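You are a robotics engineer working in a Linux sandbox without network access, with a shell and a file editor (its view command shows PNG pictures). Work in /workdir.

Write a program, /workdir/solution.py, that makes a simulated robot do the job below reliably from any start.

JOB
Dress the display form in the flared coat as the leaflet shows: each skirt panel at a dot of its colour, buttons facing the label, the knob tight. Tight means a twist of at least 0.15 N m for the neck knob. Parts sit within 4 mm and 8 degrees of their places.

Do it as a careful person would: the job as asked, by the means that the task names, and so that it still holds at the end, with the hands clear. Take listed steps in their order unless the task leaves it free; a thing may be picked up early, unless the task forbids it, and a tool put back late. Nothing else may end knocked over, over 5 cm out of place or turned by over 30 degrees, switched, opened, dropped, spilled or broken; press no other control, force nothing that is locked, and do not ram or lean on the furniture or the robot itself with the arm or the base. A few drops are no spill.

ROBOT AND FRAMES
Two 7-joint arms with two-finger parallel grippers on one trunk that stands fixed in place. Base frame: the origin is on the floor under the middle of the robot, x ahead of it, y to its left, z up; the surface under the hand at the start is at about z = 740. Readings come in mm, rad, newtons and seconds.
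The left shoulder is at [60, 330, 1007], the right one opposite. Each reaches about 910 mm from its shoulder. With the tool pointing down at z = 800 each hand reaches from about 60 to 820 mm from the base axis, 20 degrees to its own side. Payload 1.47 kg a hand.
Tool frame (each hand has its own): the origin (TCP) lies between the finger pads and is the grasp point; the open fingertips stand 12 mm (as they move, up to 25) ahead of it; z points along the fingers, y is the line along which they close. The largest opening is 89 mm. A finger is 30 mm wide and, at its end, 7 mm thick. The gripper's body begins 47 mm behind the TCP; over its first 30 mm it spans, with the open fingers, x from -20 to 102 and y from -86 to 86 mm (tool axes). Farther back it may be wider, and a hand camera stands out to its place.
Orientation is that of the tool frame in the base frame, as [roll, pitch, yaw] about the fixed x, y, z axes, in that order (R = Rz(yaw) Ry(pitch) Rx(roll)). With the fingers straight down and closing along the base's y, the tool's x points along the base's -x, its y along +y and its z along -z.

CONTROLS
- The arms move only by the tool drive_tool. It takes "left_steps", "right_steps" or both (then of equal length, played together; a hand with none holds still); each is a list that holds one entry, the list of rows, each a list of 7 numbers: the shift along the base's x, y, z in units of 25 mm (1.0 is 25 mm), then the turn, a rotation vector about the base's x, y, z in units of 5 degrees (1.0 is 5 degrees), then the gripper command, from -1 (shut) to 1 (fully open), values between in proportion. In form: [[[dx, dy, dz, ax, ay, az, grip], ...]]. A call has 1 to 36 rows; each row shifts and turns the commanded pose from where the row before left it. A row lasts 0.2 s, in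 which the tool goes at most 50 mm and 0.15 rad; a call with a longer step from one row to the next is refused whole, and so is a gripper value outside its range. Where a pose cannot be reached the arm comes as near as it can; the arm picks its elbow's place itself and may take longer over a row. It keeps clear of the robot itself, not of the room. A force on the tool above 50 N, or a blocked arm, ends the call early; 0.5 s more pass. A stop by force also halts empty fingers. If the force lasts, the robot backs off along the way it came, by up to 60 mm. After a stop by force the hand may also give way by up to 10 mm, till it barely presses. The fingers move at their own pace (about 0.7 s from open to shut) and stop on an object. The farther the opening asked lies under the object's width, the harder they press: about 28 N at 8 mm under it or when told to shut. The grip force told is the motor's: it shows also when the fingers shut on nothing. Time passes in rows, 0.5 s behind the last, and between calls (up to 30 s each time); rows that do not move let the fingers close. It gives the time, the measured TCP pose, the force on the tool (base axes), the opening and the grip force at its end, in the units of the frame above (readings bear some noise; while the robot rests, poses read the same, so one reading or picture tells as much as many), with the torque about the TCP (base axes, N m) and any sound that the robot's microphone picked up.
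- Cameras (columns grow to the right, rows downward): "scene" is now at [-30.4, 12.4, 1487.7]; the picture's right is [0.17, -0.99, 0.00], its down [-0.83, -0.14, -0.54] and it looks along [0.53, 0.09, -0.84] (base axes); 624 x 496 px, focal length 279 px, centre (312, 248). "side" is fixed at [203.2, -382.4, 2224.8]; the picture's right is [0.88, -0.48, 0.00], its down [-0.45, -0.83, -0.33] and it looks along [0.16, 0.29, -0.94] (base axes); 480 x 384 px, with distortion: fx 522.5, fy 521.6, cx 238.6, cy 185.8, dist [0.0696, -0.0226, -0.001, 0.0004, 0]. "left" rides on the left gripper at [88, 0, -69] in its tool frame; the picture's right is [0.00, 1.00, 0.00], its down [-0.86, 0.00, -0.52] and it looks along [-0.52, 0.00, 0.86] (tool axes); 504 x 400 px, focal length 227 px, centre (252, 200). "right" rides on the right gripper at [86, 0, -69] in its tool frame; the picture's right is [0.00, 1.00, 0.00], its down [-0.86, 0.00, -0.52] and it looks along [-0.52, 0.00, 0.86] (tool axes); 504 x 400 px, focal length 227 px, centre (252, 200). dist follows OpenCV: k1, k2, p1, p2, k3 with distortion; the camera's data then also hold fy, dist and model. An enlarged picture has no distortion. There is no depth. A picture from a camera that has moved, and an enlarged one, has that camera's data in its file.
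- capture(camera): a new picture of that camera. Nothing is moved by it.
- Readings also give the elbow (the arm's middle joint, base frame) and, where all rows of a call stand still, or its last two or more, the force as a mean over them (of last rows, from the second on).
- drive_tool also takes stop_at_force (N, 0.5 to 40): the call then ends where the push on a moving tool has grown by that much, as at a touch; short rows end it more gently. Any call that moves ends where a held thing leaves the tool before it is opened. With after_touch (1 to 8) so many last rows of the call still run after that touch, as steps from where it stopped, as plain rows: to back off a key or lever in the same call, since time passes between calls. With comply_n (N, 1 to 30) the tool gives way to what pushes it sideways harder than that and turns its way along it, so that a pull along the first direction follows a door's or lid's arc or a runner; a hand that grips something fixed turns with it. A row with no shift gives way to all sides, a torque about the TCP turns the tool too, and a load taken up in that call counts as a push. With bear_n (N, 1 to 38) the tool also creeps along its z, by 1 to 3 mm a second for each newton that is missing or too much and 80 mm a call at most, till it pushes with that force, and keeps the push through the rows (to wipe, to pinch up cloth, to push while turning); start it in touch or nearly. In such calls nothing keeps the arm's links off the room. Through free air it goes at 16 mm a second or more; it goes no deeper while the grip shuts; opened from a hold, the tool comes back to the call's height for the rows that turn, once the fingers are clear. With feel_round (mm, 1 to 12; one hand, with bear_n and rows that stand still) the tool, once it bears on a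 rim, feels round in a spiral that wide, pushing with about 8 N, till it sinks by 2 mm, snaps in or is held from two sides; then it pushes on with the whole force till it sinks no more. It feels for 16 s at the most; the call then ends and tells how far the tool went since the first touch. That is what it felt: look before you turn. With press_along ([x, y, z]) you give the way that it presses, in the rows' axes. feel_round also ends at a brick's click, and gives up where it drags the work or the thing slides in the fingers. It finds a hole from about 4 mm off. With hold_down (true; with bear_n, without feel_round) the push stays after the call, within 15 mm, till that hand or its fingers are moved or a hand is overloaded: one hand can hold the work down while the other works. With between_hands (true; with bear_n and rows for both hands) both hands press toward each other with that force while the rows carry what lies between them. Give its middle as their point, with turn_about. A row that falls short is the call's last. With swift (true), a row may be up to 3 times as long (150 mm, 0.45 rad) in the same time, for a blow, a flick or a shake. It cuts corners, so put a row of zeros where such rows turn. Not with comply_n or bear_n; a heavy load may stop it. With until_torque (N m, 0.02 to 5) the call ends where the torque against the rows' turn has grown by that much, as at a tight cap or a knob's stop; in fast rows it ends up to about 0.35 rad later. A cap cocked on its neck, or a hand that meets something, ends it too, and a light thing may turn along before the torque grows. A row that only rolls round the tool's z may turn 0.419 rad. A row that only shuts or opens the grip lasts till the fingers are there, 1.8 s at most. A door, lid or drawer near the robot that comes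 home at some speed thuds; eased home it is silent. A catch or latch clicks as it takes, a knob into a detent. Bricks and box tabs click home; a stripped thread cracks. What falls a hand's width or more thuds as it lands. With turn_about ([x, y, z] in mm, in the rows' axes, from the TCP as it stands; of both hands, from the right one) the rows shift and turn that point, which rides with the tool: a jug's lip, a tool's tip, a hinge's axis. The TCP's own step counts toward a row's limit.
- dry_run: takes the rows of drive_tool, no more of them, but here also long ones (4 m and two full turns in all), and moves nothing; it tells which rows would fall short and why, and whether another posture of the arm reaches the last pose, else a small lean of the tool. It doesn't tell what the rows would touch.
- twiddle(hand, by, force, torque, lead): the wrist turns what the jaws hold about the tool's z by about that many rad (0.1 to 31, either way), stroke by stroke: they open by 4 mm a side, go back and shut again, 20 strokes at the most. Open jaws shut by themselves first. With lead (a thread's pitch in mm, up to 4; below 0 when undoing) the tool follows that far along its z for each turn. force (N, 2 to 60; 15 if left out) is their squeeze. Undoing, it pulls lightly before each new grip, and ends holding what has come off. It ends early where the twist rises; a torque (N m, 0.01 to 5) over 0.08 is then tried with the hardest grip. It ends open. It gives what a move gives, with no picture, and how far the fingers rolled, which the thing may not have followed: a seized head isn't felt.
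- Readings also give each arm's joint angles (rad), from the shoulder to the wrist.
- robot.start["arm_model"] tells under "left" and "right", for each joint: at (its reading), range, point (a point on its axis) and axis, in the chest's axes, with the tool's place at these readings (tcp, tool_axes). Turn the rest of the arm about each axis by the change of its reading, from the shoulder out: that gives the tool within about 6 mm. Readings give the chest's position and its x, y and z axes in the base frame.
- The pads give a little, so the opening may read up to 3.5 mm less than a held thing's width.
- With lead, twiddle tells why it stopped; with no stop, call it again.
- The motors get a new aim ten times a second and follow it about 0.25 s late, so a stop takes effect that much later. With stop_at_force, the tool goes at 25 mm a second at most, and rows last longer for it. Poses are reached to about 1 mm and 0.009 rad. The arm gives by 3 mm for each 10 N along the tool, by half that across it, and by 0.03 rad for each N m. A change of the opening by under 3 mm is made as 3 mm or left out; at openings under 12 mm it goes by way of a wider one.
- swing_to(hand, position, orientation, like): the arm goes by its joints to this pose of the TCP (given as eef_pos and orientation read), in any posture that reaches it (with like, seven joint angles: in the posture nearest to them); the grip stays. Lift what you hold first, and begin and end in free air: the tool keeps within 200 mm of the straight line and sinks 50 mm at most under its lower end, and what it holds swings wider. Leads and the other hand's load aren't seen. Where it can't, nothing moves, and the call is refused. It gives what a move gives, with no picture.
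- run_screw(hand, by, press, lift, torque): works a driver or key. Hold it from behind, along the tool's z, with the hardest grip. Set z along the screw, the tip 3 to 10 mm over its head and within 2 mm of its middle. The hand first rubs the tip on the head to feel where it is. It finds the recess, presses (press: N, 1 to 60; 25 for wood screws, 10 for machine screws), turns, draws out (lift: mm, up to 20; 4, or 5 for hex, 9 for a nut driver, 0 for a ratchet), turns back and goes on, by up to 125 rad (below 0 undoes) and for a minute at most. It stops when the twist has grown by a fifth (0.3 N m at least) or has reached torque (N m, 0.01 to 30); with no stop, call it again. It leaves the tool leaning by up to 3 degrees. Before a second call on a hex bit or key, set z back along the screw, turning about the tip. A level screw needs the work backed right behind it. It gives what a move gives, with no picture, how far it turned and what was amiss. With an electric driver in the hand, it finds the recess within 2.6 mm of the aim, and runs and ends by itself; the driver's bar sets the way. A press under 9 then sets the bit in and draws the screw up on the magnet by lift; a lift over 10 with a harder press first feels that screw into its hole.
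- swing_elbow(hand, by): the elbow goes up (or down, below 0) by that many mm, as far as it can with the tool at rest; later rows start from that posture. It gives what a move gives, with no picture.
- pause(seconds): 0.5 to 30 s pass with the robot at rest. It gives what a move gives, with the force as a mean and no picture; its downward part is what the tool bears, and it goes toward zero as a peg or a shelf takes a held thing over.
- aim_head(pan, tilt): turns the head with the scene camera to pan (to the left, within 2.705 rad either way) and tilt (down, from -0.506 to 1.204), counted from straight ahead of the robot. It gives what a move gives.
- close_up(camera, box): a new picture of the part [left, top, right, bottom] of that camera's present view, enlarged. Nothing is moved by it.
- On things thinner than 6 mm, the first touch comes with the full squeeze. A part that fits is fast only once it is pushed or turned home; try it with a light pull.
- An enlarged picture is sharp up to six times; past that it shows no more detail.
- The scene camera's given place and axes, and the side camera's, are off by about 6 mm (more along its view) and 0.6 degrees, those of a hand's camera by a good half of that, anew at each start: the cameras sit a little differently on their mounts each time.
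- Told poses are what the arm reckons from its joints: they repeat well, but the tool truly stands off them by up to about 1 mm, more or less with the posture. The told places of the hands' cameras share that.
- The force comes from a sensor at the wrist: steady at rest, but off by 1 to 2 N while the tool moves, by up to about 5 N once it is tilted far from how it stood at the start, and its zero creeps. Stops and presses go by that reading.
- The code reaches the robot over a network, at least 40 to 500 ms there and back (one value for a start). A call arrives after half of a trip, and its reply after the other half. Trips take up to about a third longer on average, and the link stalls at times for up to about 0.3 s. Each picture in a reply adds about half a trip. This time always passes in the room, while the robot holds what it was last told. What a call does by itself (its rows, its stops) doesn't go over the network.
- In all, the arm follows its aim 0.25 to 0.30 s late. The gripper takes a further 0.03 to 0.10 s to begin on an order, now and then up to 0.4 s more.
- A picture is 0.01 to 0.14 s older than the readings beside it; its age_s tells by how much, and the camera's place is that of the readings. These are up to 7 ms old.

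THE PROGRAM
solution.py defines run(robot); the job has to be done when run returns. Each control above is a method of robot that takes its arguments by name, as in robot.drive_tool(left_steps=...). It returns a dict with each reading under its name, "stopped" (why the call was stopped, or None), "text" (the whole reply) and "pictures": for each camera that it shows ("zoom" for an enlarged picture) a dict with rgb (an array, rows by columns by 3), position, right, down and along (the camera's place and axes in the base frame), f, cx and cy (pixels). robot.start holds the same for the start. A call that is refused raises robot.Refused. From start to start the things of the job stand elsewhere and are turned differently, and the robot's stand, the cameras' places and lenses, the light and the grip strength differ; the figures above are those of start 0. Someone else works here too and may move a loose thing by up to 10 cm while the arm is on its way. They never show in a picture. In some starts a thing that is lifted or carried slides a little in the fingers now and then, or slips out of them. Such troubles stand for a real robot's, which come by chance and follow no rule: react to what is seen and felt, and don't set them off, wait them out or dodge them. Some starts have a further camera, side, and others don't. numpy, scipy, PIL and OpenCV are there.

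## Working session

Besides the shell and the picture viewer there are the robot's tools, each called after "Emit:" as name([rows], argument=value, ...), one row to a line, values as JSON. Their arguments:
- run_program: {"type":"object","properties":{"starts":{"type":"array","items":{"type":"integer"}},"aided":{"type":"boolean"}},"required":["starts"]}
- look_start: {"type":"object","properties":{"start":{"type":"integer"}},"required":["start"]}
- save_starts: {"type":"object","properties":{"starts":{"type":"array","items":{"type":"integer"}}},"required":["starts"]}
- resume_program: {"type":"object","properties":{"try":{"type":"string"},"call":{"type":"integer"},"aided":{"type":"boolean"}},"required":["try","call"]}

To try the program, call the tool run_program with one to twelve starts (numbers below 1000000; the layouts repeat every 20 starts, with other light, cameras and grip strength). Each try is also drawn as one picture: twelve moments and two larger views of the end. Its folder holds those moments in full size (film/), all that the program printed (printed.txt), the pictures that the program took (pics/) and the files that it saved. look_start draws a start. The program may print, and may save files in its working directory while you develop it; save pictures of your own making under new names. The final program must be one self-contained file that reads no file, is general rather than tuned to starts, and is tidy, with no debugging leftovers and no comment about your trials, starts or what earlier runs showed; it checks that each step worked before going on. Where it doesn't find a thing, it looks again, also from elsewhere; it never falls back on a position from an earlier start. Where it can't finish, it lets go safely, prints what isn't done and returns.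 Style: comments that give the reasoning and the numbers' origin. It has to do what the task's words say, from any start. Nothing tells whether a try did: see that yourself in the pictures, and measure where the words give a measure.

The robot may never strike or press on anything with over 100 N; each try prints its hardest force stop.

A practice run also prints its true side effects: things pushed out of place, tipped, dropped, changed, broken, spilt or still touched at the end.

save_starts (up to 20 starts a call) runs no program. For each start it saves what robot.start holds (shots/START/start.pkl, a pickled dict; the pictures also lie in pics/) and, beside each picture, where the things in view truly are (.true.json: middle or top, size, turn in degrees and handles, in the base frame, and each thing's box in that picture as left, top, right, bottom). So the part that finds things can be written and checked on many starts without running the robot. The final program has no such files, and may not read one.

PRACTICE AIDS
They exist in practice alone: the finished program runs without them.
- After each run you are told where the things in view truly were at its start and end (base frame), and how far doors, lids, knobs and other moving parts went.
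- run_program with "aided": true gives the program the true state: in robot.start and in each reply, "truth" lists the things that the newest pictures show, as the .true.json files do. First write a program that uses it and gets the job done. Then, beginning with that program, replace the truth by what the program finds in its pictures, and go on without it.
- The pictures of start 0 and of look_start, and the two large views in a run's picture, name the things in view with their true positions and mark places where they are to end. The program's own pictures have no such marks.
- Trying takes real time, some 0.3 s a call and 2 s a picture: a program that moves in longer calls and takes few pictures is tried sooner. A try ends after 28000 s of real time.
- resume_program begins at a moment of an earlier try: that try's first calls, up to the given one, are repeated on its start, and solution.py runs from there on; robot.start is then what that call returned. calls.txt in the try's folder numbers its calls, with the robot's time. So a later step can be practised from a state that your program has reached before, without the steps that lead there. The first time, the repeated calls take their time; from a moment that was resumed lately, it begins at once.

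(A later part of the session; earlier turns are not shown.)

```bash
cd /workdir && cat src/c_parts.py src/d_arm.py
```

```text
# ---------------------------------------------------------------------------------------------
# The kit. All sizes were measured by fitting these shapes to enlarged pictures.
# ---------------------------------------------------------------------------------------------

FLARE = 53 / 125            # the form's cone narrows from 80 to 27 mm over its 125 mm
FACE = 36 * DEG             # and has ten faces
BASE, WAIST, STUD_END = 16.0, 125.0, 255.0


class Kind:
    """A kind of thing. paint gives the colour of points on it, downs the ways that it can lie (what
    points down, in its own axes), and period the turn about its z after which it looks the same."""

    def __init__(self, name, shape, paint, downs=(-Z,), period=2 * np.pi, bulk=None, pitch=1.5):
        self.name, self.shape, self.period, self.bulk = name, shape, period, bulk or shape
        self.skin = shape.skin(pitch)
        self.colours = paint(*self.skin.T)
        counts = np.bincount(self.colours, minlength=6)[:ANY]
        self.main = counts.argmax()
        self.marks = [RED] if counts[RED] else [BROWN] if counts[BROWN] else [GOLD]
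        self.middle = (self.skin.min(0) + self.skin.max(0)) / 2
        self.radius = np.linalg.norm(self.skin - self.middle, axis=1).max()
        self.hull = self.bulk.skin(self.radius / 4)
        self.rests = []     # poses on the level z = 0, with the middle over the origin
        for down in downs:
            T = pose(R=axes(-np.array(down, float), X if abs(down[0]) < 0.99 else Z).T) @ pose(-self.middle)
            self.rests.append(shift(z=-apply(T, self.skin)[:, 2].min()) @ T)


def form_shape():
    corner = 1 / np.cos(FACE / 2)
    s = Shape().loft(ring(100, -BASE, n=48), ring(100, -2, n=48), ring(98, 0, n=48))
    s.loft(ring(80 * corner, 0, n=10, phase=FACE / 2), ring(27 * corner, WAIST, n=10, phase=FACE / 2))
    s.loft(rectangle(-3.5, 3.5, -6, 6, WAIST), rectangle(-3.5, 3.5, -6, 6, 231), rectangle(-2.3, 2.3, -4.8, 4.8, 236))
    s.loft(ring(2.8, 235.5, n=12), ring(2.8, STUD_END - 1, n=12), ring(1.8, STUD_END, n=12), soft=(1,))
    for k in range(10):
        pin = 19.5 * heading(k * FACE)
        s.loft(*(ring(r, WAIST + z, at=pin, n=10) for r, z in ((1.5, -0.5), (1.5, 5.7), (0.65, 8))), soft=(1,))
        s.line(ring(4, 0.3, at=dot(k), n=12), Z)
    return s


def dot(face):
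    """Each face's dot lies on the base, 8.7 degrees beside the face's middle."""
    return 92.5 * heading(face * FACE + 8.7 * DEG) + 0.3 * Z


def panel_shape():
    """The origin lies under the hole in the tab; x points outward and z up when the panel hangs."""
    def at(z, out):
        return 7.5 - FLARE * z + out

    def half_width(z):
        return 8.36 - 0.1383 * z

    s, hem, tab = Shape(), -120.7, np.array([[-5.6, -4.1, 0], [9.8, -8.36, 0], [9.8, 8.36, 0], [-5.6, 4.1, 0]])
    s.loft(*(rectangle(at(z, 0.23), at(z, 2.33), -half_width(z), half_width(z), z) for z in (0, hem)), soft=(0,))
    s.loft(*(rectangle(at(z, 2.33), at(z, 12), -5.05, 5.05, z) for z in (-12, hem)))
    s.loft(tab, tab + 2 * Z).line(ring(2.25, 2, n=16), Z)
    for z in (-106.6, -102.55, -99.7):      # the borders of the gold hem and stripe
        s.line([(at(z, 12), -5, z), (at(z, 12), 5, z)], (1, 0, FLARE), False)
        for side in (-1, 1):
            s.line([(at(z, 2.33), side * 5, z), (at(z, 2.33), side * half_width(z), z)], (1, 0, FLARE), False)
    return s


def bodice_shape():
    """The origin lies in the middle of the waist, and x points toward the buttons."""
    rings = [ring(rx, z, ry) for z, rx, ry in (
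        (0, 23.05, 26.9), (14, 24.75, 29.5), (28, 26.3, 32.2), (42, 27.55, 35.05), (54, 26.7, 37.25),
        (64, 24.45, 38.55), (74, 19.7, 39.65), (82.8, 13.5, 38.5))]
    s = Shape().loft(*rings, soft=range(1, 8)).loft(ring(11, 82.8), ring(11, 98.8), ring(10, 99.8))
    s.line(rectangle(-3.95, 3.95, -6.45, 6.45, 99.8), Z)
    for side in (-1, 1):
        s.line(rectangle(-4.3, 4.3, side * 30 - 1.6, side * 30 + 1.6, 82.8), Z)
        s.line([(r[0, 0] + 0.2, side * 5.05, r[0, 2]) for r in rings], X, False)
    return s


TUBE = shift(21.9) @ turn(Y, -9.85 * DEG)       # the axis of a sleeve's tube


def sleeve_shape(s=None, T=np.eye(4)):
    """The origin lies under the shoulder plate, at the root of the tab; x points outward."""
    def plate(z, inset):
        corner = ring(2 - inset, z, n=16)[4:9] + [-2.9, 6.85, 0]
        return np.vstack([[22, 8.85 - inset, z], corner, corner[::-1] * [1, -1, 1], [22, inset - 8.85, z]])

    s = (s or Shape()).loft(plate(0, 0.8), plate(1.2, 0), plate(3.3, 0), plate(4.8, 1.2), soft=range(4), T=T)
    s.loft(ring(8.95, -84.1, n=24), ring(10.75, -4.1, n=24), ring(8.05, 2.7, n=24), soft=(1, 2), T=T @ TUBE)
    s.loft(ring(8.1, -96, n=24), ring(8.9, -84.1, n=24), T=T @ TUBE)
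    return s.loft(*(rectangle(-x, x, -y, y, z) for x, y, z in ((1.4, 4, 0), (1.4, 4, -16), (0.4, 2, -20))), T=T)


STAND = (-12, 12, -20, 20, 0, 111.5)
HOOKS = [shift(0, side * 12, 111.7) @ turn(Z, side * np.pi / 2) @ turn(Y, DEG) for side in (-1, 1)]


def ring_shape(profile, bore=None):
    s = Shape().loft(*(ring(r, z) for z, r in profile), soft=range(1, len(profile) - 1))
    return s.line(ring(bore, profile[-1][0]), Z) if bore else s


def ring_paint(colour, bore):
    return lambda x, y, z: np.where(np.hypot(x, y) < bore, ANY, colour)


def panel_kind(name, colour):
    # Rib up, it rests on its hem and the tip of its tab; rib down, it tips to either side.
    return Kind(name, panel_shape(), lambda x, y, z: np.where(z < -104, GOLD, colour),
                [(-0.882, 0, -0.471), (0.86, 0.35, 0.37), (0.86, -0.35, 0.37)])


FORM = Kind("form", form_shape(), lambda x, y, z: np.where(z < 0.1, BROWN, np.where(z < WAIST + 0.1, PALE, ANY)),
            period=FACE, pitch=2.5,
            bulk=Shape().loft(ring(101, -BASE, n=20), ring(101, 0, n=20)).box(-3.5, 3.5, -6, 6, WAIST, 236)
            .loft(ring(84.1, 0, n=10, phase=FACE / 2), ring(28.4, WAIST, n=10, phase=FACE / 2))
            .loft(ring(22, WAIST, n=10), ring(22, WAIST + 8, n=10)).box(-3, 3, -3, 3, 236, STUD_END))
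PANELS = {RED: panel_kind("red panel", RED), PALE: panel_kind("cream panel", PALE)}
BELT = Kind("belt", ring_shape([(0, 28.9), (8, 28.9), (12, 27.9)]), ring_paint(GOLD, 8), period=0)
BODICE = Kind("bodice", bodice_shape(), lambda x, y, z: np.where(
    z > 83.5, np.where(np.hypot(x, y) < 8, ANY, PALE), np.where((x > 0) & (np.abs(y) < 5) & (z < 82), GOLD, RED)),
    [-Z, (1, 0, -0.04), (-1, 0, -0.04)], pitch=2.0)
SLEEVE = Kind("sleeve", sleeve_shape(), lambda x, y, z: np.where(z < -82, GOLD, np.where((x < 2) & (z < -1), ANY, PALE)),
              [(-0.07, 1, -0.04), (-0.07, -1, -0.04)])
RACK = Kind("sleeve stand", sleeve_shape(sleeve_shape(Shape().box(*STAND), HOOKS[0]), HOOKS[1]),
            lambda x, y, z: np.where((np.abs(y) < 20.5) & (z < 111.6), BROWN, np.where(z < 29, GOLD, PALE)),
            period=np.pi, bulk=Shape().box(*STAND), pitch=2.0)
COLLAR = Kind("collar", ring_shape([(0, 15.95), (11.8, 15.95)], 12), ring_paint(GOLD, 12), period=0)
DISC = Kind("neck disc", ring_shape([(0, 14.45), (2.5, 15), (6.4, 15), (8.9, 14.45)], 3.5),
            ring_paint(BROWN, 3.5), period=0)
KNOB = Kind("knob", Shape().loft(ring(8.3, 0), ring(10.9, 2.6), ring(12.6, 5.5), ring(12.8, 13), ring(12, 18.1),
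                                 ring(6.4, 21.6), soft=(1, 2, 5)).loft(ring(6.4, 21.3, n=16), ring(3, 26.1, n=16)),
            lambda x, y, z: np.where(z > 13, GOLD, ANY), period=0)      # its lower half mirrors the mat
# ---------------------------------------------------------------------------------------------
# The arms: kinematics, clearance and motion
# ---------------------------------------------------------------------------------------------

def block(T, half):
    """An obstacle, given as its distance from points: a box about the pose T."""
    back = inv(T)

    def distance(points):
        out = np.abs(apply(back, points)) - half
        return np.linalg.norm(np.maximum(out, 0), axis=-1) + np.minimum(out.max(-1), 0)
    return distance


def column(T, r0, r1, height):
    """An obstacle: a cone or cylinder that stands on the pose T."""
    back, slope = inv(T), height / np.hypot(height, r0 - r1)

    def distance(points):
        p = apply(back, points)
        side = (np.hypot(p[..., 0], p[..., 1]) - np.interp(p[..., 2], (0, height), (r0, r1))) * slope
        end = np.maximum(-p[..., 2], p[..., 2] - height)
        return np.hypot(np.maximum(side, 0), np.maximum(end, 0)) + np.minimum(np.maximum(side, end), 0)
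    return distance


def clearance(balls, obstacles):
    """The least gap between balls (..., n, 4: centre and radius) and the obstacles."""
    least = np.full(balls.shape[:-2], 500.0)
    for distance in obstacles:
        least = np.minimum(least, (distance(balls[..., :3]) - balls[..., 3]).min(-1))
    return least


def ball_gap(a, b):
    d = np.linalg.norm(a[..., :, None, :3] - b[..., None, :, :3], axis=-1)
    return (d - a[..., :, None, 3] - b[..., None, :, 3]).min((-1, -2))


def carried(balls, R, p):
    centres = np.einsum("...ij,nj->...ni", R, balls[:, :3]) + p[..., None, :]
    return np.concatenate([centres, np.broadcast_to(balls[:, 3:], centres.shape[:-1] + (1,))], -1)


def placed(balls, T):
    return carried(balls, T[..., :3, :3], T[..., :3, 3])


def about(axis, angle):
    """Rotations about the y (1) or the z (2) axis for an array of angles."""
    i, j = (axis + 1) % 3, (axis + 2) % 3
    R = np.zeros(np.shape(angle) + (3, 3))
    R[..., axis, axis] = 1
    R[..., i, i] = R[..., j, j] = np.cos(angle)
    R[..., j, i], R[..., i, j] = np.sin(angle), -np.sin(angle)
    return R


OPEN = 89.0


def tip(width):
    """How far the fingertips stand ahead of the TCP. They ride on 55 mm cranks, which gives the
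    12 mm (open) to 25 mm of the robot's description."""
    return np.sqrt(55.0 ** 2 - (width / 2 - 9.0) ** 2) - 30.0


def hand_balls(width):
    """Balls that cover the gripper and its camera, in the tool's axes, drawn from pictures of it.
    Those at the fingers are small, since the fingers work close to things."""
    end = tip(width)
    out, back = (np.interp(width, (0, 45, OPEN), v) for v in ((42, 60, 76), (44, 51, 66)))     # the knuckles
    balls = [(0, 0, -140, 44), (93, 0, -82, 25), (70, 0, -96, 14), (50, 0, -110, 16)]
    for s in (-1, 1):
        y = s * width / 2
        balls += [(0, s * 18, -112, 39), (0, s * 26, -86, 30), (0, s * 10, -66, 23), (0, s * 31, -66, 23),
                  (-43, s * 8, -90, 20), (-43, s * 8, -110, 20), (0, s * out, -back, 15),
                  (0, s * (24 + out / 2), -back - 11, 14), (0, y + s * 27, end - 62, 15), (0, y + s * 11, end - 49, 15)]
        balls += [(x, y + s * 9, end - d, 6.5) for x in (-4, 4) for d in (14, 24, 34)]
        balls += [(x, y + s * 3.8, end - d, 3.9) for x in (-11.8, -6, 0, 6, 11.8) for d in (3.8, 10, 18, 27, 37)]
    return np.array(balls, float)


class Arm:
    # The links at zero joint angles, as the arm model in robot.start gives them: shoulder to elbow,
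    # elbow to wrist, wrist to TCP. The odd joints turn about z, the even ones about y.
    UPPER, FORE, HAND = np.array([[52.5, 0, 293], [-77.5, 0, 342.5], [-76, 0, 247]])
    FLIP = np.diag([-1.0, -1, 1])
    # Balls that cover the right arm's links, drawn from pictures; the left arm is its mirror image.
    BALLS = [np.array(b, float) for b in (
        [(0, -30, 100, 80), (0, 0, 170, 62), (25, 0, 235, 60), (52, 0, 293, 62)],
        [(0, -75, 0, 58), (-45, -60, 50, 60), (-77, -20, 110, 58), (-77, 0, 170, 52)],
        [(0, -5, -140, 50), (0, -42, -100, 42), (0, -70, -50, 38), (0, -60, 0, 46)],
        [(0, -5, 0, 48), (0, 18, 0, 44), (-40, 0, 5, 46), (-76, 0, 0, 46), (-76, 0, 35, 46), (-76, 0, 70, 43)])]

    def __init__(self, rig, name):
        self.rig, self.name = rig, name
        model = rig.now["arm_model"][name]
        self.side = 1 if name == "left" else -1
        self.shoulder = np.add(rig.now["chest position"], model["point"][0])
        self.limits = np.array(model["range"]).T
        self.signs = np.where(np.arange(7) % 2, 1.0, np.sign(model["axis"][0][2]))
        self.order = OPEN               # the opening last asked for
        self.load = np.zeros((0, 4))    # balls round what the hand holds, in the tool's axes
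        self.aim = self.tool            # the pose last asked for
        self._links = [Link(np.eye(4))]
        # The camera's mount, as the first picture tells it, good to some mm and 0.4 degrees.
        self.mount = Link(inv(self.tool) @ camera_pose(rig.now["pictures"][name]), (4.0, 0.007))

    def reading(self, what):
        return np.array(self.rig.now[f"{self.name}_{what}"], float)

    @property
    def tool(self):
        return pose(self.reading("eef_pos"), Rotation.from_euler("xyz", self.reading("orientation")).as_matrix())

    @property
    def links(self):
        """The tool's pose for fits: it truly stands off the told one by about 0.5 mm and 0.1 degree."""
        if max(gap(self._links[0].prior, self.tool) * np.array([1, 200])) > 0.15:
            self._links = [Link(self.tool, (0.5, 0.0015))]
        return self._links

    @property
    def q(self):
        return self.reading("joint angles")

    @property
    def width(self):
        return float(self.reading("width"))

    @property
    def other(self):
        return self.rig.arms["right" if self.name == "left" else "left"]

    # --- kinematics

    def frames(self, q):
        """For postures (..., 7): the axes after each joint, and elbow, wrist, TCP and tool axes."""
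        q, R = np.asarray(q) * self.signs, [np.eye(3)]
        for j in range(7):
            R.append(R[-1] @ about(1 if j % 2 else 2, q[..., j]))
        elbow = self.shoulder + R[3] @ self.UPPER
        wrist = elbow + R[4] @ self.FORE
        return R, elbow, wrist, wrist + R[6] @ self.HAND, R[7] @ self.FLIP

    def tool_at(self, q):
        return pose(*self.frames(q)[3:])

    def postures(self, T, step=0.025):
        """All postures that reach T. The last joint is stepped through its range. That fixes the
        wrist, its distance gives the elbow's angle, and the forearm has to be square to joint 6."""
        q7 = np.arange(*self.limits[:, 6], step)
        R6 = T[:3, :3] @ self.FLIP @ about(2, -q7)
        wrist = T[:3, 3] - R6 @ self.HAND - self.shoulder
        a, b, d = np.linalg.norm(self.UPPER), np.linalg.norm(self.FORE), np.linalg.norm(wrist, axis=1)
        bend = (d * d - a * a - b * b) / (2 * a * b)
        q7, R6, wrist, d, bend = (v[np.abs(bend) < 1] for v in (q7, R6, wrist, d, bend))
        q4 = np.arccos(bend) + np.arctan2(*self.UPPER[::2]) - np.arctan2(*self.FORE[::2])
        line = (about(1, -q4) @ self.UPPER + self.FORE) / d[:, None]
        u, axis6 = unit(wrist), R6[:, :, 1]
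        part = np.sum(u * axis6, 1)
        across = unit(axis6 - part[:, None] * u)
        cos = -line[:, 2] * part / (line[:, 0] * np.sqrt(1.000001 - part ** 2))
        found = []
        for way in (1, -1):
            m = cos[:, None] * across + way * np.sqrt(np.clip(1 - cos * cos, 0, 1))[:, None] * np.cross(u, across)
            z4, x4 = line[:, 2:] * u + line[:, :1] * m, line[:, :1] * u - line[:, 2:] * m
            R4 = np.stack([x4, np.cross(z4, x4), z4], -1)
            R3, M = R4 @ about(1, -q4), np.swapaxes(R4, 1, 2) @ R6
            for s in (1, -1):
                q = self.signs * np.column_stack([
                    np.arctan2(s * R3[:, 1, 2], s * R3[:, 0, 2]), s * np.arccos(np.clip(R3[:, 2, 2], -1, 1)),
                    np.arctan2(s * R3[:, 2, 1], -s * R3[:, 2, 0]), q4, np.arctan2(-M[:, 0, 1], M[:, 1, 1]),
                    np.arctan2(-M[:, 2, 0], M[:, 2, 2]), q7])
                found.append(q[(np.abs(cos) <= 1) & (self.slack(q) > 0.06)])
        return np.concatenate(found)

    def may_reach(self, T):
        """A quick first test: the wrist lies on a circle round the tool's axis, the arm spans 649 mm."""
        p = apply(inv(T), self.shoulder)
        return np.hypot(np.hypot(p[0], p[1]) + self.HAND[0], p[2] + self.HAND[2]) < 649

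    def slack(self, q):
        return np.minimum(q - self.limits[0], self.limits[1] - q).min(-1)

    def link_balls(self, q):
        R, elbow, wrist, _, _ = self.frames(q)
        bases = (np.broadcast_to(self.shoulder, elbow.shape), elbow, wrist, wrist)
        return np.concatenate([carried(b * [1, -self.side, 1, 1], R[3 + i], bases[i])
                               for i, b in enumerate(self.BALLS)], -2)

    def balls(self):
        """The whole arm as it stands."""
        return np.vstack([self.link_balls(self.q), placed(hand_balls(self.width), self.tool)])

    def rough_balls(self, q):
        """The links and four balls for the hand: enough to keep the robot clear of itself."""
        hand = np.array([(0, 0, -110, 58), (88, 0, -69, 24), (0, 48, -35, 52), (0, -48, -35, 52)], float)
        _, _, _, p, R = self.frames(q)
        return np.concatenate([self.link_balls(q), carried(hand, R, p)], -2)

    def room_for_links(self, q, obstacles, other=True):
        """The least gap between the links and the room, or within the robot, for postures (n, 7)."""
        balls = self.rough_balls(q)
        trunk = [column(pose(self.shoulder - 300 * Z), 75, 90, 370)]
        mast = [column(shift(-45, 0, 700), 55, 55, 900), column(shift(-30, 0, 1400), 130, 130, 250)]
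        gaps = [clearance(balls[:, :-4], obstacles), clearance(balls, mast), clearance(balls[:, 8:], trunk),
                ball_gap(balls[:, -4:], balls[:, :11]), ball_gap(balls[:, 12:], balls[:, :3])]
        if other:
            gaps.append(ball_gap(balls, self.other.rough_balls(self.other.q)) - 15)
        return np.min(gaps, 0)

    def best_postures(self, T, obstacles, near=None, other=True, count=1):
        """The most comfortable clear postures at T with their costs: far from the joints' limits and
        from singular postures, the elbow up, and not far from the posture near."""
        q = self.postures(T)
        if not len(q):
            return []
        R, elbow, wrist, p, _ = self.frames(q)
        cost = (12 * np.clip(0.35 - self.slack(q), 0, 1) + 5 * np.clip(0.85 - q[:, 3], 0, 1)
                + np.clip(1150 - elbow[:, 2], 0, 500) / 120 + np.clip(200 - self.side * elbow[:, 1], 0, 500) / 100)
        if near is not None:
            cost += 0.25 * np.abs(q - near).sum(1)
        order = np.argsort(cost)
        order = np.r_[order[:24:2], order[24::max(1, len(q) // 30)]]
        q, cost = q[order], cost[order]
        joints = np.stack([R[j + 1][order][:, :, 1 if j % 2 else 2] for j in range(7)], 1)
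        pivots = np.stack([np.broadcast_to(self.shoulder, (len(q), 3))] * 3
                          + [elbow[order], wrist[order], wrist[order], p[order]], 1)
        jacobian = np.concatenate([np.cross(joints, T[:3, 3] - pivots) / 300, joints], -1)
        room = self.room_for_links(q, obstacles, other)
        cost += 25 * np.clip(0.15 - np.linalg.svd(jacobian, compute_uv=False)[:, -1], 0, 1)
        cost += np.clip(45 - room, 0, 45) / 15
        chosen = []
        for i in np.argsort(cost):
            if room[i] > 10 and all(np.abs(q[i] - c).max() > 0.7 for c, _ in chosen) and len(chosen) < count:
                chosen.append((q[i], cost[i]))
        return chosen

    def follow(self, q, path, obstacles):
        """The posture in which straight moves from q through these poses end, or None if they can't."""
        for T in path:
            start = self.tool_at(q)
            distance, angle = gap(start, T)
            n = int(max(distance / 50, angle / 0.3)) + 1
            for i in range(1, n + 1):
                options = self.postures(between(start, T, i / n), 0.015)
                if not len(options):
                    return None
                moved = np.linalg.norm(options - q, axis=1)
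                q = options[moved.argmin()]
                if moved.min() > 0.75 or self.room_for_links(q[None], obstacles, other=False)[0] < 6:
                    return None
        return q

    # --- motion

    def room(self, q, obstacles):
        """The least gap for the whole arm and its load. The robot guards against itself as well, so
        less room is asked for there."""
        _, _, _, p, R = self.frames(q)
        hand = carried(np.vstack([hand_balls(self.width), self.load]), R, p)
        return np.min([clearance(hand, obstacles), clearance(self.link_balls(q), obstacles),
                       self.room_for_links(q, []) + 15], 0)

    def strays(self, *route):
        """How far the TCP leaves the box between the ends of a route of postures. What slips out of the
        hand should fall a short way, and onto the table, so this is kept small."""
        p = self.frames(np.vstack([np.linspace(a, b, 12) for a, b in zip(route, route[1:])]))[3]
        return np.linalg.norm(p - np.clip(p, np.minimum(p[0], p[-1]), np.maximum(p[0], p[-1])), axis=1).max()

    def route(self, goal, obstacles):
        """Postures that lead from here to the goal with 25 mm to spare, except near the ends, or None.
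        Postures picked at random are joined to those that can be reached from either end."""
        ends, rng = np.array([self.q, goal]), np.random.default_rng(0)
        margins = self.room(ends, obstacles) - 2

        def clear(a, b):
            q = np.linspace(a, b, int(np.abs(b - a) @ [700, 700, 500, 550, 300, 320, 110] / 22) + 3)
            needed = np.minimum((margins + 40 * np.abs(q[:, None] - ends).sum(2)).min(1), 25)
            return all(np.all(self.room(q[k::3], obstacles) >= needed[k::3]) for k in (1, 0, 2))

        trees, best, least = [[[end]] for end in ends], None, np.inf
        if clear(*ends):
            best, least = list(ends), self.strays(*ends)
        for i in range(1500):
            if best and (not len(self.load) or least < 40 + i / 3):
                break
            via = ends[0] + rng.uniform(-0.1, 1.1) * (goal - ends[0]) + rng.normal(size=7) * min(0.15 + i / 300, 1.0)
            if i % 3 == 2:
                via = trees[i % 2][rng.integers(len(trees[i % 2]))][-1] + 0.3 * rng.normal(size=7)
            if self.slack(via) < 0.1 or via[3] < 0.6 or self.strays(ends[0], via, goal) > least or self.room(via[None], obstacles) < 28:
                continue
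            halves = []
            for tree in trees:
                nearest = min(tree, key=lambda way: np.abs(way[-1] - via).sum())
                for way in tree[:1] + [nearest] * (nearest is not tree[0]):
                    if clear(way[-1], via):
                        halves.append(way)
                        tree.append(way + [via])
                        break
            if len(halves) == 2 and self.strays(*(route := halves[0] + [via] + halves[1][::-1])) < least:
                best, least = route, self.strays(*route)
        return best and best[1:]

    def swing(self, goal, obstacles):
        """Goes to a posture along a clear route."""
        if np.abs(goal - self.q).max() < 0.01:
            return
        route = self.route(goal, obstacles)
        if route is None:
            raise Failed(f"no clear way for the {self.name} arm")
        for q in route:
            self._leg(q)

    def _leg(self, q):
        """swing_to chooses its own way once the joints' straight way strays or sinks too far, so a leg
        is halved till it stays well inside those bounds, and also where swing_to refuses it."""
        start, T = self.q, self.tool_at(q)
        p = self.frames(np.linspace(start, q, 15))[3]
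        strays = np.linalg.norm(p - np.linspace(p[0], p[-1], 15), axis=1).max()
        if strays < 110 and p[:, 2].min() > min(p[0, 2], p[-1, 2]) - 25:
            try:
                reply = self.rig.call("swing_to", hand=self.name, position=T[:3, 3].tolist(), like=q.tolist(),
                                      orientation=Rotation.from_matrix(T[:3, :3]).as_euler("xyz").tolist())
                self.aim = T
                if reply["stopped"] or np.abs(self.q - q).max() > 0.7:
                    raise Failed(f"the {self.name} arm's swing ended early: {reply['stopped']}")
                return
            except self.rig.robot.Refused:
                if np.abs(q - start).max() < 0.2:       # so short a leg is as good as straight
                    self.move(T)
                    return
        self._leg((start + q) / 2)
        self._leg(q)

    def drive(self, steps, **options):
        """Plays steps (shift in mm, rotation vector in rad) at the opening last asked for. Tells
        whether they ran to their end."""
        rows = [[*(s[:3] / 25), *(s[3:] / (5 * DEG)), 2 * self.order / OPEN - 1] for s in steps]
        for i in range(0, len(rows), 36):
            if self.rig.call("drive_tool", **{f"{self.name}_steps": [np.array(rows[i:i + 36]).tolist()]}, **options)["stopped"]:
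                self.aim = self.tool
                return False
        return True

    def move(self, *path, speed=100.0, trim=False, **options):
        """Straight moves through these poses at about so many mm a second. The robot adds each row to
        its last aim, not to where the tool is; trim makes up for what the tool has lagged behind."""
        here, steps = self.aim, []
        if trim or max(gap(here, self.tool) * np.array([1, 100])) > 2.5:
            here = self.tool
        for T in path:
            step = np.r_[T[:3, 3] - here[:3, 3], rotvec(T[:3, :3] @ here[:3, :3].T)]
            n = int(max(np.linalg.norm(step[:3]), 200 * np.linalg.norm(step[3:])) / (0.2 * speed)) + 1
            steps += [step / n] * n
            self.aim = pose(self.aim[:3, 3] + step[:3], spin(step[3:]) @ self.aim[:3, :3])
            here = T
        if max(gap(self.aim, here) * np.array([1, 100])) > 2.5:
            self.aim = here
        return self.drive(steps, **options)

    def grip(self, width):
        if width != self.order:
            self.order = float(np.clip(width, 0, OPEN))
            self.drive([np.zeros(6)])
        return self.width


def camera_pose(picture):
    return pose(picture["position"], axes(picture["along"], picture["right"]))


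class Rig:
    """The robot with its newest readings."""

    def __init__(self, robot):
        self.robot, self.now = robot, dict(robot.start)
        self.arms = {name: Arm(self, name) for name in HANDS}

    def call(self, control, **arguments):
        reply = getattr(self.robot, control)(**arguments)
        self.now.update(reply)
        return reply
```

```bash
cd /workdir && cat src/e_world.py
```

```text
# ---------------------------------------------------------------------------------------------
# The table and what is on it
# ---------------------------------------------------------------------------------------------

# How unsure a pose is before a fit: mm along x, y, z, then rad about them.
RESTING = (5, 5, 1.5, 0.02, 0.02, 0.15)
TIPPED = (5, 5, 4, 0.15, 0.15, 0.15)
SETTLED = (0.3, 0.006)
MAT_THICKNESS = 9.0


class Thing(Body):
    """A thing of the job. It lies by itself, or it rides on a carrier: an arm or another thing."""

    def __init__(self, kind, T):
        self.kind, self.shape = kind, kind.shape
        self.carrier, self.own = None, [Link(T)]
        self.seat, self.sits = None, False      # the seat that it was left in, and whether it sits well

    @property
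    def links(self):
        return (self.carrier.links if self.carrier else []) + self.own

    @property
    def middle(self):
        return apply(self.T, self.kind.middle)

    @property
    def corners(self):
        return apply(self.T, self.kind.skin[::len(self.kind.skin) // 150])

    def rides(self, other):
        """Whether it moves with the other, an arm or a thing."""
        return other is self or (self.carrier is not None and (
            self.carrier is other or (isinstance(self.carrier, Thing) and self.carrier.rides(other))))

    def put(self, T, carrier=None):
        self.carrier = carrier
        self.own = [Link(inv(chained(carrier.links)) @ T if carrier else T)]

    def loosen(self, sigma, frame=None):
        """Lets fits move it by about sigma in a frame's axes; by default, level ones at its middle."""
        frame = pose(self.middle) if frame is None else frame
        base = chained(self.carrier.links) if self.carrier else np.eye(4)
        self.own = [Link(inv(base) @ frame, sigma), Link(inv(frame) @ self.T)]
        return self

    def distance(self, points):
        return self.kind.bulk.distance(apply(inv(self.T), points))


class World:
    def __init__(self, rig):
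        self.rig, self.arms = rig, list(rig.arms.values())
        self.things, self.form = [], None
        self.table, self.mat, self.mat_half = 740.0, None, None
        self.scene_camera = Link(camera_pose(rig.now["pictures"]["scene"]), (7.0, 0.011))
        self.casts = {}
        # Till it has been seen, everything as high as the form may stand anywhere on the table.
        self.clutter = [Shape().box(320, 1300, -900, 900, 440, 1040)]

    def obstacles(self, but=None):
        """All that stands still, without one thing and what rides on it."""
        ground = [lambda points: points[..., 2] - self.table]
        if self.mat is not None:
            ground.append(block(self.mat @ shift(z=-20), np.r_[self.mat_half + 1.5, 20]))
        standing = [t for t in self.things if not any(map(t.rides, (but, *self.arms)))]
        return ground + [t.distance for t in self.clutter + standing]

    def beyond_mat(self, points):
        """How far points lie outside the mat's outline; below zero inside it."""
        return (np.abs(apply(inv(self.mat), points)[..., :2]) - self.mat_half).max(-1)

    def over_table(self, point):
        """The table's front edge is near the mat's; to the sides and behind it reaches farther."""
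        return self.beyond_mat(point) < 200 and apply(inv(self.mat), point)[0] > -self.mat_half[0] - 40

    def set_down(self, kind, T):
        """T, raised or lowered till the thing touches the mat or the table."""
        skin = apply(T, kind.skin)
        return shift(z=np.max(self.table + MAT_THICKNESS * (self.beyond_mat(skin) < 0) - skin[:, 2])) @ T

    # --- pictures

    def blockers(self):
        return self.things + [Body(Balls(np.vstack([arm.balls() for arm in self.arms])))]

    def photo(self, arm, points=None, margin=10.0):
        """A picture from an arm's camera, or without an arm from the head's, enlarged to show the
        points with a margin (mm) round them."""
        name = arm.name if arm else "scene"
        links = arm.links + [arm.mount] if arm else [self.scene_camera]
        whole = self.rig.robot.start["pictures"][name]
        size = np.array(whole["rgb"].shape[1::-1])
        c = apply(inv(chained(links)), np.zeros((0, 3)) if points is None else points)
        c = c[c[:, 2] > 30]
        share = 1.0
        if len(c):
            pixels = np.clip(whole["f"] * c[:, :2] / c[:, 2:] + [whole["cx"], whole["cy"]], 0, size)
            extent = np.ptp(pixels, axis=0) + 2 * margin * whole["f"] / np.median(c[:, 2])
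            share = max(1 / 6, *(extent / size))     # it is sharp up to six times
        if share > 0.9:
            picture = self.rig.call("capture", camera=name)["pictures"][name]
        else:
            corner = np.clip((pixels.min(0) + pixels.max(0) - share * size) / 2, 0, (1 - share) * size)
            box = [int(v) for v in (*corner, *(corner + share * size))]
            picture = self.rig.call("close_up", camera=name, box=box)["pictures"]["zoom"]
        if name not in self.casts:
            # Each camera's first picture shows the mat, the greenest thing by far.
            tint = tints(cv2.blur(picture["rgb"], (5, 5))[::2, ::2]).reshape(-1, 3)
            tint = tint[tint[:, 2] > 3.6]
            self.casts[name] = np.median(tint[tint[:, 0] < np.percentile(tint[:, 0], 1.5) + 0.06], 0) - MAT_TINT
        return View(picture, links, self.blockers(), self.casts[name])

    def park(self, arm):
        """Takes an arm out to its side, clear of the other arm's work and of the head's sight."""
        T = pose((200, arm.side * 700, 1150), axes(-Z, -X))
        if np.linalg.norm(arm.tool[:3, 3] - T[:3, 3]) > 60:
            obstacles = self.obstacles()
            arm.swing(arm.best_postures(T, obstacles, arm.q)[0][0], obstacles)

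    def vantage(self, arm, centre, distance, directions, sights=None, rolls=range(0, 360, 40)):
        """Brings an arm's camera to look at centre from the best of these directions that it can
        reach. Gives the direction, or None. Of the points in sights, most must then be in view."""
        obstacles, options = self.obstacles(), []
        held = [t.distance for t in self.things if t.carrier is arm.other]
        blockers = [b for b in self.things if b.carrier is not arm] + [Body(Balls(arm.other.balls()))]
        for rank, direction in enumerate(directions):
            eye = centre + distance * direction
            if sights is not None:
                hidden = [b.shape.hides(apply(inv(b.T), sights), apply(inv(b.T), eye)) for b in blockers]
                if np.any(hidden, 0).mean() > 0.3:
                    continue
            for roll in rolls:
                # The fingers fill the picture's lower part, so centre is put a little above its middle.
                C = pose(eye, axes(-direction, np.cross(Z + 1e-3 * X, direction))) @ turn(Z, roll * DEG) @ turn(X, -0.15)
                T = C @ inv(arm.mount.T)
                hand = placed(np.vstack([hand_balls(arm.width), arm.load]), T)
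                if clearance(hand, obstacles + held) > 20:
                    options += [(cost + 0.4 * rank, q, direction) for q, cost in arm.best_postures(T, obstacles + held, arm.q)]
            if options and min(o[0] for o in options) < 2.5 + 0.4 * rank:
                break
        for _, q, direction in sorted(options, key=lambda o: o[0])[:3]:
            if arm.route(q, obstacles + held) is not None:
                arm.swing(q, obstacles + held)
                return direction
        return None

    def overlook(self, centre, distance, elevations, avoid=None, arms=None):
        """Has the nearer hand that can look at a spot, from the side of its shoulder if possible, and
        from well off the direction avoid. Gives the arm and the direction, or None twice."""
        for arm in sorted(arms or self.arms, key=lambda a: np.linalg.norm(a.shoulder - centre)):
            if len(arm.load):
                continue
            home = np.arctan2(*(arm.shoulder - centre)[1::-1])
            directions = [heading(home + a * DEG, e * DEG) for e in elevations for a in (0, 45, -45, 90, -90)]
            directions = [d for d in directions if avoid is None or d @ avoid < np.cos(35 * DEG)]
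            self.park(arm.other)
            direction = self.vantage(arm, centre, distance, directions, centre + ring(15, 12, n=6))
            if direction is not None:
                return arm, direction
        return None, None

    # --- finding things

    def ways_to_lie(self, kind, T, eye):
        """A pose found at the mat's level may truly be on the mat, beside it, or tipped over its edge."""
        middle = apply(T, kind.middle)
        beyond = self.beyond_mat(middle)
        outward = unit([self.beyond_mat(middle + d) - beyond for d in np.eye(3)])
        tipped = -8 < beyond < kind.radius and kind not in (FORM, RACK)
        ways = []
        for angle in (0, 12, 22, 32) if tipped else (0,):
            U = pose(middle) @ turn(np.cross(Z, outward), angle * DEG) @ pose(-middle) @ T
            drop = self.set_down(kind, U)[2, 3] - U[2, 3]
            ways.append((pose(drop * (middle - eye) / (middle - eye)[2]) @ U, TIPPED if tipped or T[2, 2] < 0.3 else RESTING))
        return ways

    @staticmethod
    def colour_share(thing, view):
        """The share of a thing's visible surface that has the right colour; small marks count for more."""
        skin, colours = (a[::len(a) // 800] for a in (thing.kind.skin, thing.kind.colours))
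        likeness, seen = view.colours(apply(thing.T, skin), thing)
        seen &= ~thing.shape.hides(skin, apply(inv(thing.T), view.T[:3, 3])) & (colours != ANY)
        # Points that crowd together in the picture, as on a surface seen edge-on, count as one.
        cells = np.round(view.project(apply(thing.T, skin)) / (4 * view.scale(thing.middle))) @ [1, 1e4]
        _, cell = np.unique(cells, return_inverse=True)
        weight = seen / np.maximum(np.bincount(cell, seen), 1)[cell]
        weight /= np.sqrt(np.bincount(colours, weight, 6) + 1)[colours]
        return weight @ likeness[np.arange(len(skin)), colours] / (weight.sum() + 1e-9)

    def merit(self, thing, views, doubt):
        """Fits a thing to pictures. Gives the share of its edges that were found, less where its colours
        are wrong. A true fit has about 0.9, a false one under 0.6."""
        shares, counts = np.array(fit([(view, thing) for view in views], doubt, 5)).T
        shares *= [min(1.0, self.colour_share(thing, view) / 0.7) for view in views]
        return shares @ counts / max(counts.sum(), 25)

    def spot(self, kind, view, centres, half, least=0.74):
        """Looks for a kind of thing in a picture, round these spots. Gives the best one, or None."""
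        level = self.table + MAT_THICKNESS
        guesses = [g for c in centres for g in colour_search(view, kind, np.r_[c[:2], level], half)]
        tried, best = [], (least, None)
        for _, T in sorted(guesses, key=lambda g: -g[0]):
            middle = apply(T, kind.middle)
            alike = [np.linalg.norm(middle - m) < 10 and gap(T, U)[1] * kind.radius < 18 for m, U in tried]
            taken = any(np.mean(t.distance(apply(T, kind.skin[::20])) < 0) > 0.3 for t in self.things)
            if any(alike) or taken or not self.over_table(middle):
                continue
            tried.append((middle, T))
            for U, sigma in self.ways_to_lie(kind, T, view.T[:3, 3]):
                thing = Thing(kind, U).loosen(sigma)
                slide(view, thing, thing.own[0], 5)
                best = max(best, (self.merit(thing, [view], 4), thing), key=lambda b: b[0])
            if len(tried) >= 20 or (best[0] > 0.88 and len(tried) >= 3):
                break
        return best[1]

    def tiles(self, rows, columns):
        """Spots spread over the mat and the table beside and behind it."""
        x, y = self.mat_half
        return [apply(self.mat, (u, v, 0)) for u in np.linspace(-x - 30, x + 130, 2 * rows + 1)[1::2]
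                for v in np.linspace(-y - 170, y + 170, 2 * columns + 1)[1::2]]

    def search(self, kinds, near=None):
        """Finds one thing for each entry of kinds and adds it to the things: first with the head's camera,
        then from above with a hand's, and then once more from a lower angle. Gives those found."""
        kinds, found = list(kinds), []

        def look(view, centres, half):
            for kind in dict.fromkeys(kinds):
                while kind in kinds and (thing := self.spot(kind, view, centres, half)):
                    thing.put(thing.T)
                    kinds.remove(kind)
                    for things in (found, self.things, view.blockers):
                        things.append(thing)

        if near is None:
            for arm in self.arms:
                self.park(arm)
            tiles = np.array(self.tiles(2, 4))
            for centres in (tiles[[0, 1, 4, 5]], tiles[[2, 3, 6, 7]]):
                look(self.photo(None, centres, 170), centres, 160)
            spots = sorted(tiles, key=lambda c: -np.linalg.norm(c - self.mat[:3, 3]))
        else:
            spots = [np.r_[near[:2], self.mat[2, 3]]] + sorted(self.tiles(2, 4), key=lambda c: np.linalg.norm(c - near))
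        for elevations in ((80, 60), (50, 35)):
            for centre in spots:
                if not kinds:
                    return found
                arm, _ = self.overlook(centre, 380, elevations)
                if arm:
                    look(self.photo(arm, centre + ring(210, 0, n=8)), [centre], 175)
        return found

    # --- the first look round

    def find_mat(self, view):
        grid = survey_grid(np.array([600, 0, self.table + MAT_THICKNESS]), 340, 2.5)
        likeness, _ = view.colours(grid)
        green = np.uint8(view.inside(view.project(grid)) & (likeness[..., GREEN] > 0.5))
        _, labels, stats, _ = cv2.connectedComponentsWithStats(cv2.morphologyEx(green, cv2.MORPH_OPEN, np.ones((3, 3))))
        if len(stats) < 2 or stats[1:, 4].max() < 10000:
            raise Failed("the mat is not to be seen")
        (x, y), sides, angle = cv2.minAreaRect(np.float32(grid[labels == 1 + stats[1:, 4].argmax(), :2]))
        quarters = round(angle / 90)
        self.mat = shift(x, y, grid[0, 0, 2]) @ turn(Z, (angle - 90 * quarters) * DEG)
        self.mat_half = np.roll(sides, quarters) / 2 + 1

    def find_form(self):
        """Finds the form, and by seeing it from several sides, how the cameras really sit on their mounts."""
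        overview = self.photo(None, apply(self.mat, rectangle(-200, 200, -260, 260, 100)), 60)
        form = self.spot(FORM, overview, self.tiles(2, 4)[1:3] + self.tiles(2, 4)[5:7], 160, least=0.5)
        if form is None:
            raise Failed("the display form is not to be seen")
        self.form, self.things = form, [form]
        # From here on the unseen things are taken to be as high as the sleeve stand, and the leaflet behind.
        self.clutter = [Shape().box(-600, 600, -900, 900, -125, 125, T=self.mat)
                        .box(self.mat_half[0], 600, -400, 400, 0, 250, T=self.mat)
                        .loft(ring(130, 0), ring(40, 290), T=form.T)]
        centre, views = apply(form.T, (0, 0, 100)), []
        for arm in self.arms:
            self.park(arm.other)
            home, rolls = np.arctan2(*(arm.shoulder - centre)[1::-1]), np.arange(0, 360, 30)
            for swing, elevation in ((-45, 35), (35, 40), (0, 70), (0, 45)):
                directions = [heading(home + (arm.side * -swing + a) * DEG, (elevation + e) * DEG)
                              for a, e in ((0, 0), (15, 8), (-15, 8), (0, 16))]
                # The last view is taken with the hand rolled a quarter turn from the one before.
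                if (swing, elevation) == (0, 45) and views:
                    level = axes(-directions[0], np.cross(Z, directions[0]))
                    roll = yaw_of(level.T @ views[-1].T[:3, :3]) / DEG
                    rolls = roll + np.array([70, 100, -70, -100])
                if self.vantage(arm, centre, 340, directions, rolls=rolls) is not None:
                    views.append(self.photo(arm, form.corners, 35))
            if sum(v.links[-1] is arm.mount for v in views) < 3:
                raise Failed(f"the {arm.name} hand cannot look at the form")
        tries, start = [], form.T
        for yaw in np.arange(0, FACE, 6 * DEG):
            form.put(start @ turn(Z, yaw))
            form.loosen((20, 20, 10, 0.005, 0.005, 0.1))
            tries.append((home_in(views[0], form, form.own[0], 30), form.T))
        T = max(tries, key=lambda t: t[0])[1]
        form.put(pose(T[:3, 3]) @ turn(Z, yaw_of(T)))
        form.loosen((30, 30, 10, 0.001, 0.001, 0.1))
        pairs = [(view, form) for view in views + [overview]]
        for doubt in (22, 8):
            # Each view is first laid on the form by itself; the joint fit then shares out its error.
            for view, _ in pairs:
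                link = view.links[0]
                firm, link.sigma = link.sigma, np.repeat((15, 0.012), 3)
                home_in(view, form, link, doubt)
                link.sigma = firm
            fit(pairs, 1.5)
        self.read_marks(views)
        shares = [share for share, _ in fit(pairs, 1.0)]
        if np.median(shares) < 0.6:
            raise Failed("the form does not fit its pictures")
        for arm in self.arms:
            arm.mount = Link(arm.mount.T)
        self.scene_camera = Link(self.scene_camera.T, (1.0, 0.0015))
        self.table = form.T[2, 3] - BASE - MAT_THICKNESS

    def read_marks(self, views):
        """Turns the form's x axis to the gold label on its rim, and reads which faces have the red dots."""
        def shown(points, weights):
            """The mean of a mix of tints over the pictures that show these points."""
            values = np.concatenate([tint[seen] @ weights for tint, seen in (v.surface(self.form, points) for v in views)])
            return values.mean() if len(values) >= len(points) else np.nan

        # The label is yellower and lighter than the dark wood of the rim.
        rim = np.array([100.5 * heading(a * DEG) + z * Z for a in range(-13, 14, 2) for z in (-5, -8, -11)])
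        gold = np.array([shown(apply(turn(Z, k * FACE), rim), (0, 1, 0.5)) for k in range(10)])
        if np.nanmax(gold) < np.nanmedian(gold) + 0.14:
            raise Failed("the FRONT label is not to be seen")
        self.form.put(self.form.T @ turn(Z, np.nanargmax(gold) * FACE))
        self.form.loosen((30, 30, 10, 0.001, 0.001, 0.1))
        dots = np.array([dot(k) for k in range(10)])
        first = int(shown(dots[1::2], (1, 0, 0)) > shown(dots[0::2], (1, 0, 0)))
        self.faces = {RED: range(first, 10, 2), PALE: range(1 - first, 10, 2)}

    def find_clutter(self):
        """What else stands on the table: a heap of red cloth, and behind the mat the printed leaflet."""
        for arm in self.arms:
            self.park(arm)
        view = self.photo(None, np.array(self.tiles(2, 4)[4:]), 200)
        self.clutter = []
        # The cloth is a dome about 70 mm high, so its outline is read at half that height.
        grid = survey_grid(self.mat[:3, 3] + 20 * Z, 200, 4.0)
        likeness, seen = view.colours(grid)
        red = cv2.morphologyEx(np.uint8(seen & (likeness[..., RED] > 0.5)), cv2.MORPH_OPEN, np.ones((5, 5)))
        _, labels, stats, _ = cv2.connectedComponentsWithStats(cv2.morphologyEx(red, cv2.MORPH_CLOSE, np.ones((5, 5))))
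        for k in 1 + np.flatnonzero(stats[1:, 4] > 300):
            (x, y), radius = cv2.minEnclosingCircle(np.float32(grid[labels == k, :2]))
            self.clutter.append(Shape().loft(*(ring(share * radius, self.table + z, at=(x, y), n=12) for share, z in ((0.9, 0), (0.5, 75)))))
        # The leaflet's print is the only busy patch there. It leans back from its foot, 240 mm high.
        grid = survey_grid(np.r_[self.mat[:2, 3], self.table], 200, 3.0)
        likeness, seen = view.colours(grid)
        grey = cv2.remap(view.rgb[..., 1].astype(np.float32), view.project(grid).astype(np.float32), None, cv2.INTER_LINEAR)
        local = apply(inv(self.mat), grid)
        behind = (local[..., 0] > self.mat_half[0] + 8) & (local[..., 0] < self.mat_half[0] + 170)
        plain = cv2.erode(np.uint8(seen & behind & (np.abs(local[..., 1]) < self.mat_half[1] - 60)), np.ones((5, 5)))
        busy = plain & (cv2.morphologyEx(grey, cv2.MORPH_GRADIENT, np.ones((3, 3))) > 25)
        busy &= ~cv2.dilate(np.uint8(likeness[..., RED] > 0.3), np.ones((11, 11)))
        busy = cv2.morphologyEx(cv2.morphologyEx(busy, cv2.MORPH_CLOSE, np.ones((15, 15))), cv2.MORPH_OPEN, np.ones((9, 9)))
        if busy.sum() > 200:
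            card = grid[cv2.dilate(busy, np.ones((9, 9))) > 0, :2]
            outline = cv2.approxPolyDP(cv2.convexHull(np.float32(card)), 6, True)[:, 0]
            foot = np.column_stack([outline, np.full(len(outline), self.table)])
            self.clutter.append(Shape().loft(foot, foot + 240 * Z + 50 * self.mat[:3, 0]))

    def survey(self):
        for arm in self.arms:
            arm.move(shift(z=max(0.0, 1130 - arm.tool[2, 3])) @ arm.tool)
        for arm in sorted(self.arms, key=lambda a: -a.side * a.tool[1, 3]):
            self.park(arm)
        self.find_mat(self.photo(None))
        self.find_form()
        for arm in self.arms:
            self.park(arm)
        self.find_mat(self.photo(None, apply(self.mat, rectangle(*np.outer(self.mat_half, (-1, 1)).ravel(), 0)), 40))
        wanted = [RACK, *[PANELS[RED]] * 5, *[PANELS[PALE]] * 5, BELT, BODICE, COLLAR, DISC, KNOB]
        for thing in self.search(wanted):
            wanted.remove(thing.kind)
        if wanted:
            raise Failed("not to be found: " + ", ".join(kind.name for kind in wanted))
        rack = self.of(RACK)[0]
        rack.shape = RACK.bulk
        self.things += [Thing(SLEEVE, rack.T @ hook) for hook in HOOKS]
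        self.find_clutter()

    def of(self, kind):
        return [t for t in self.things if t.kind is kind]
```

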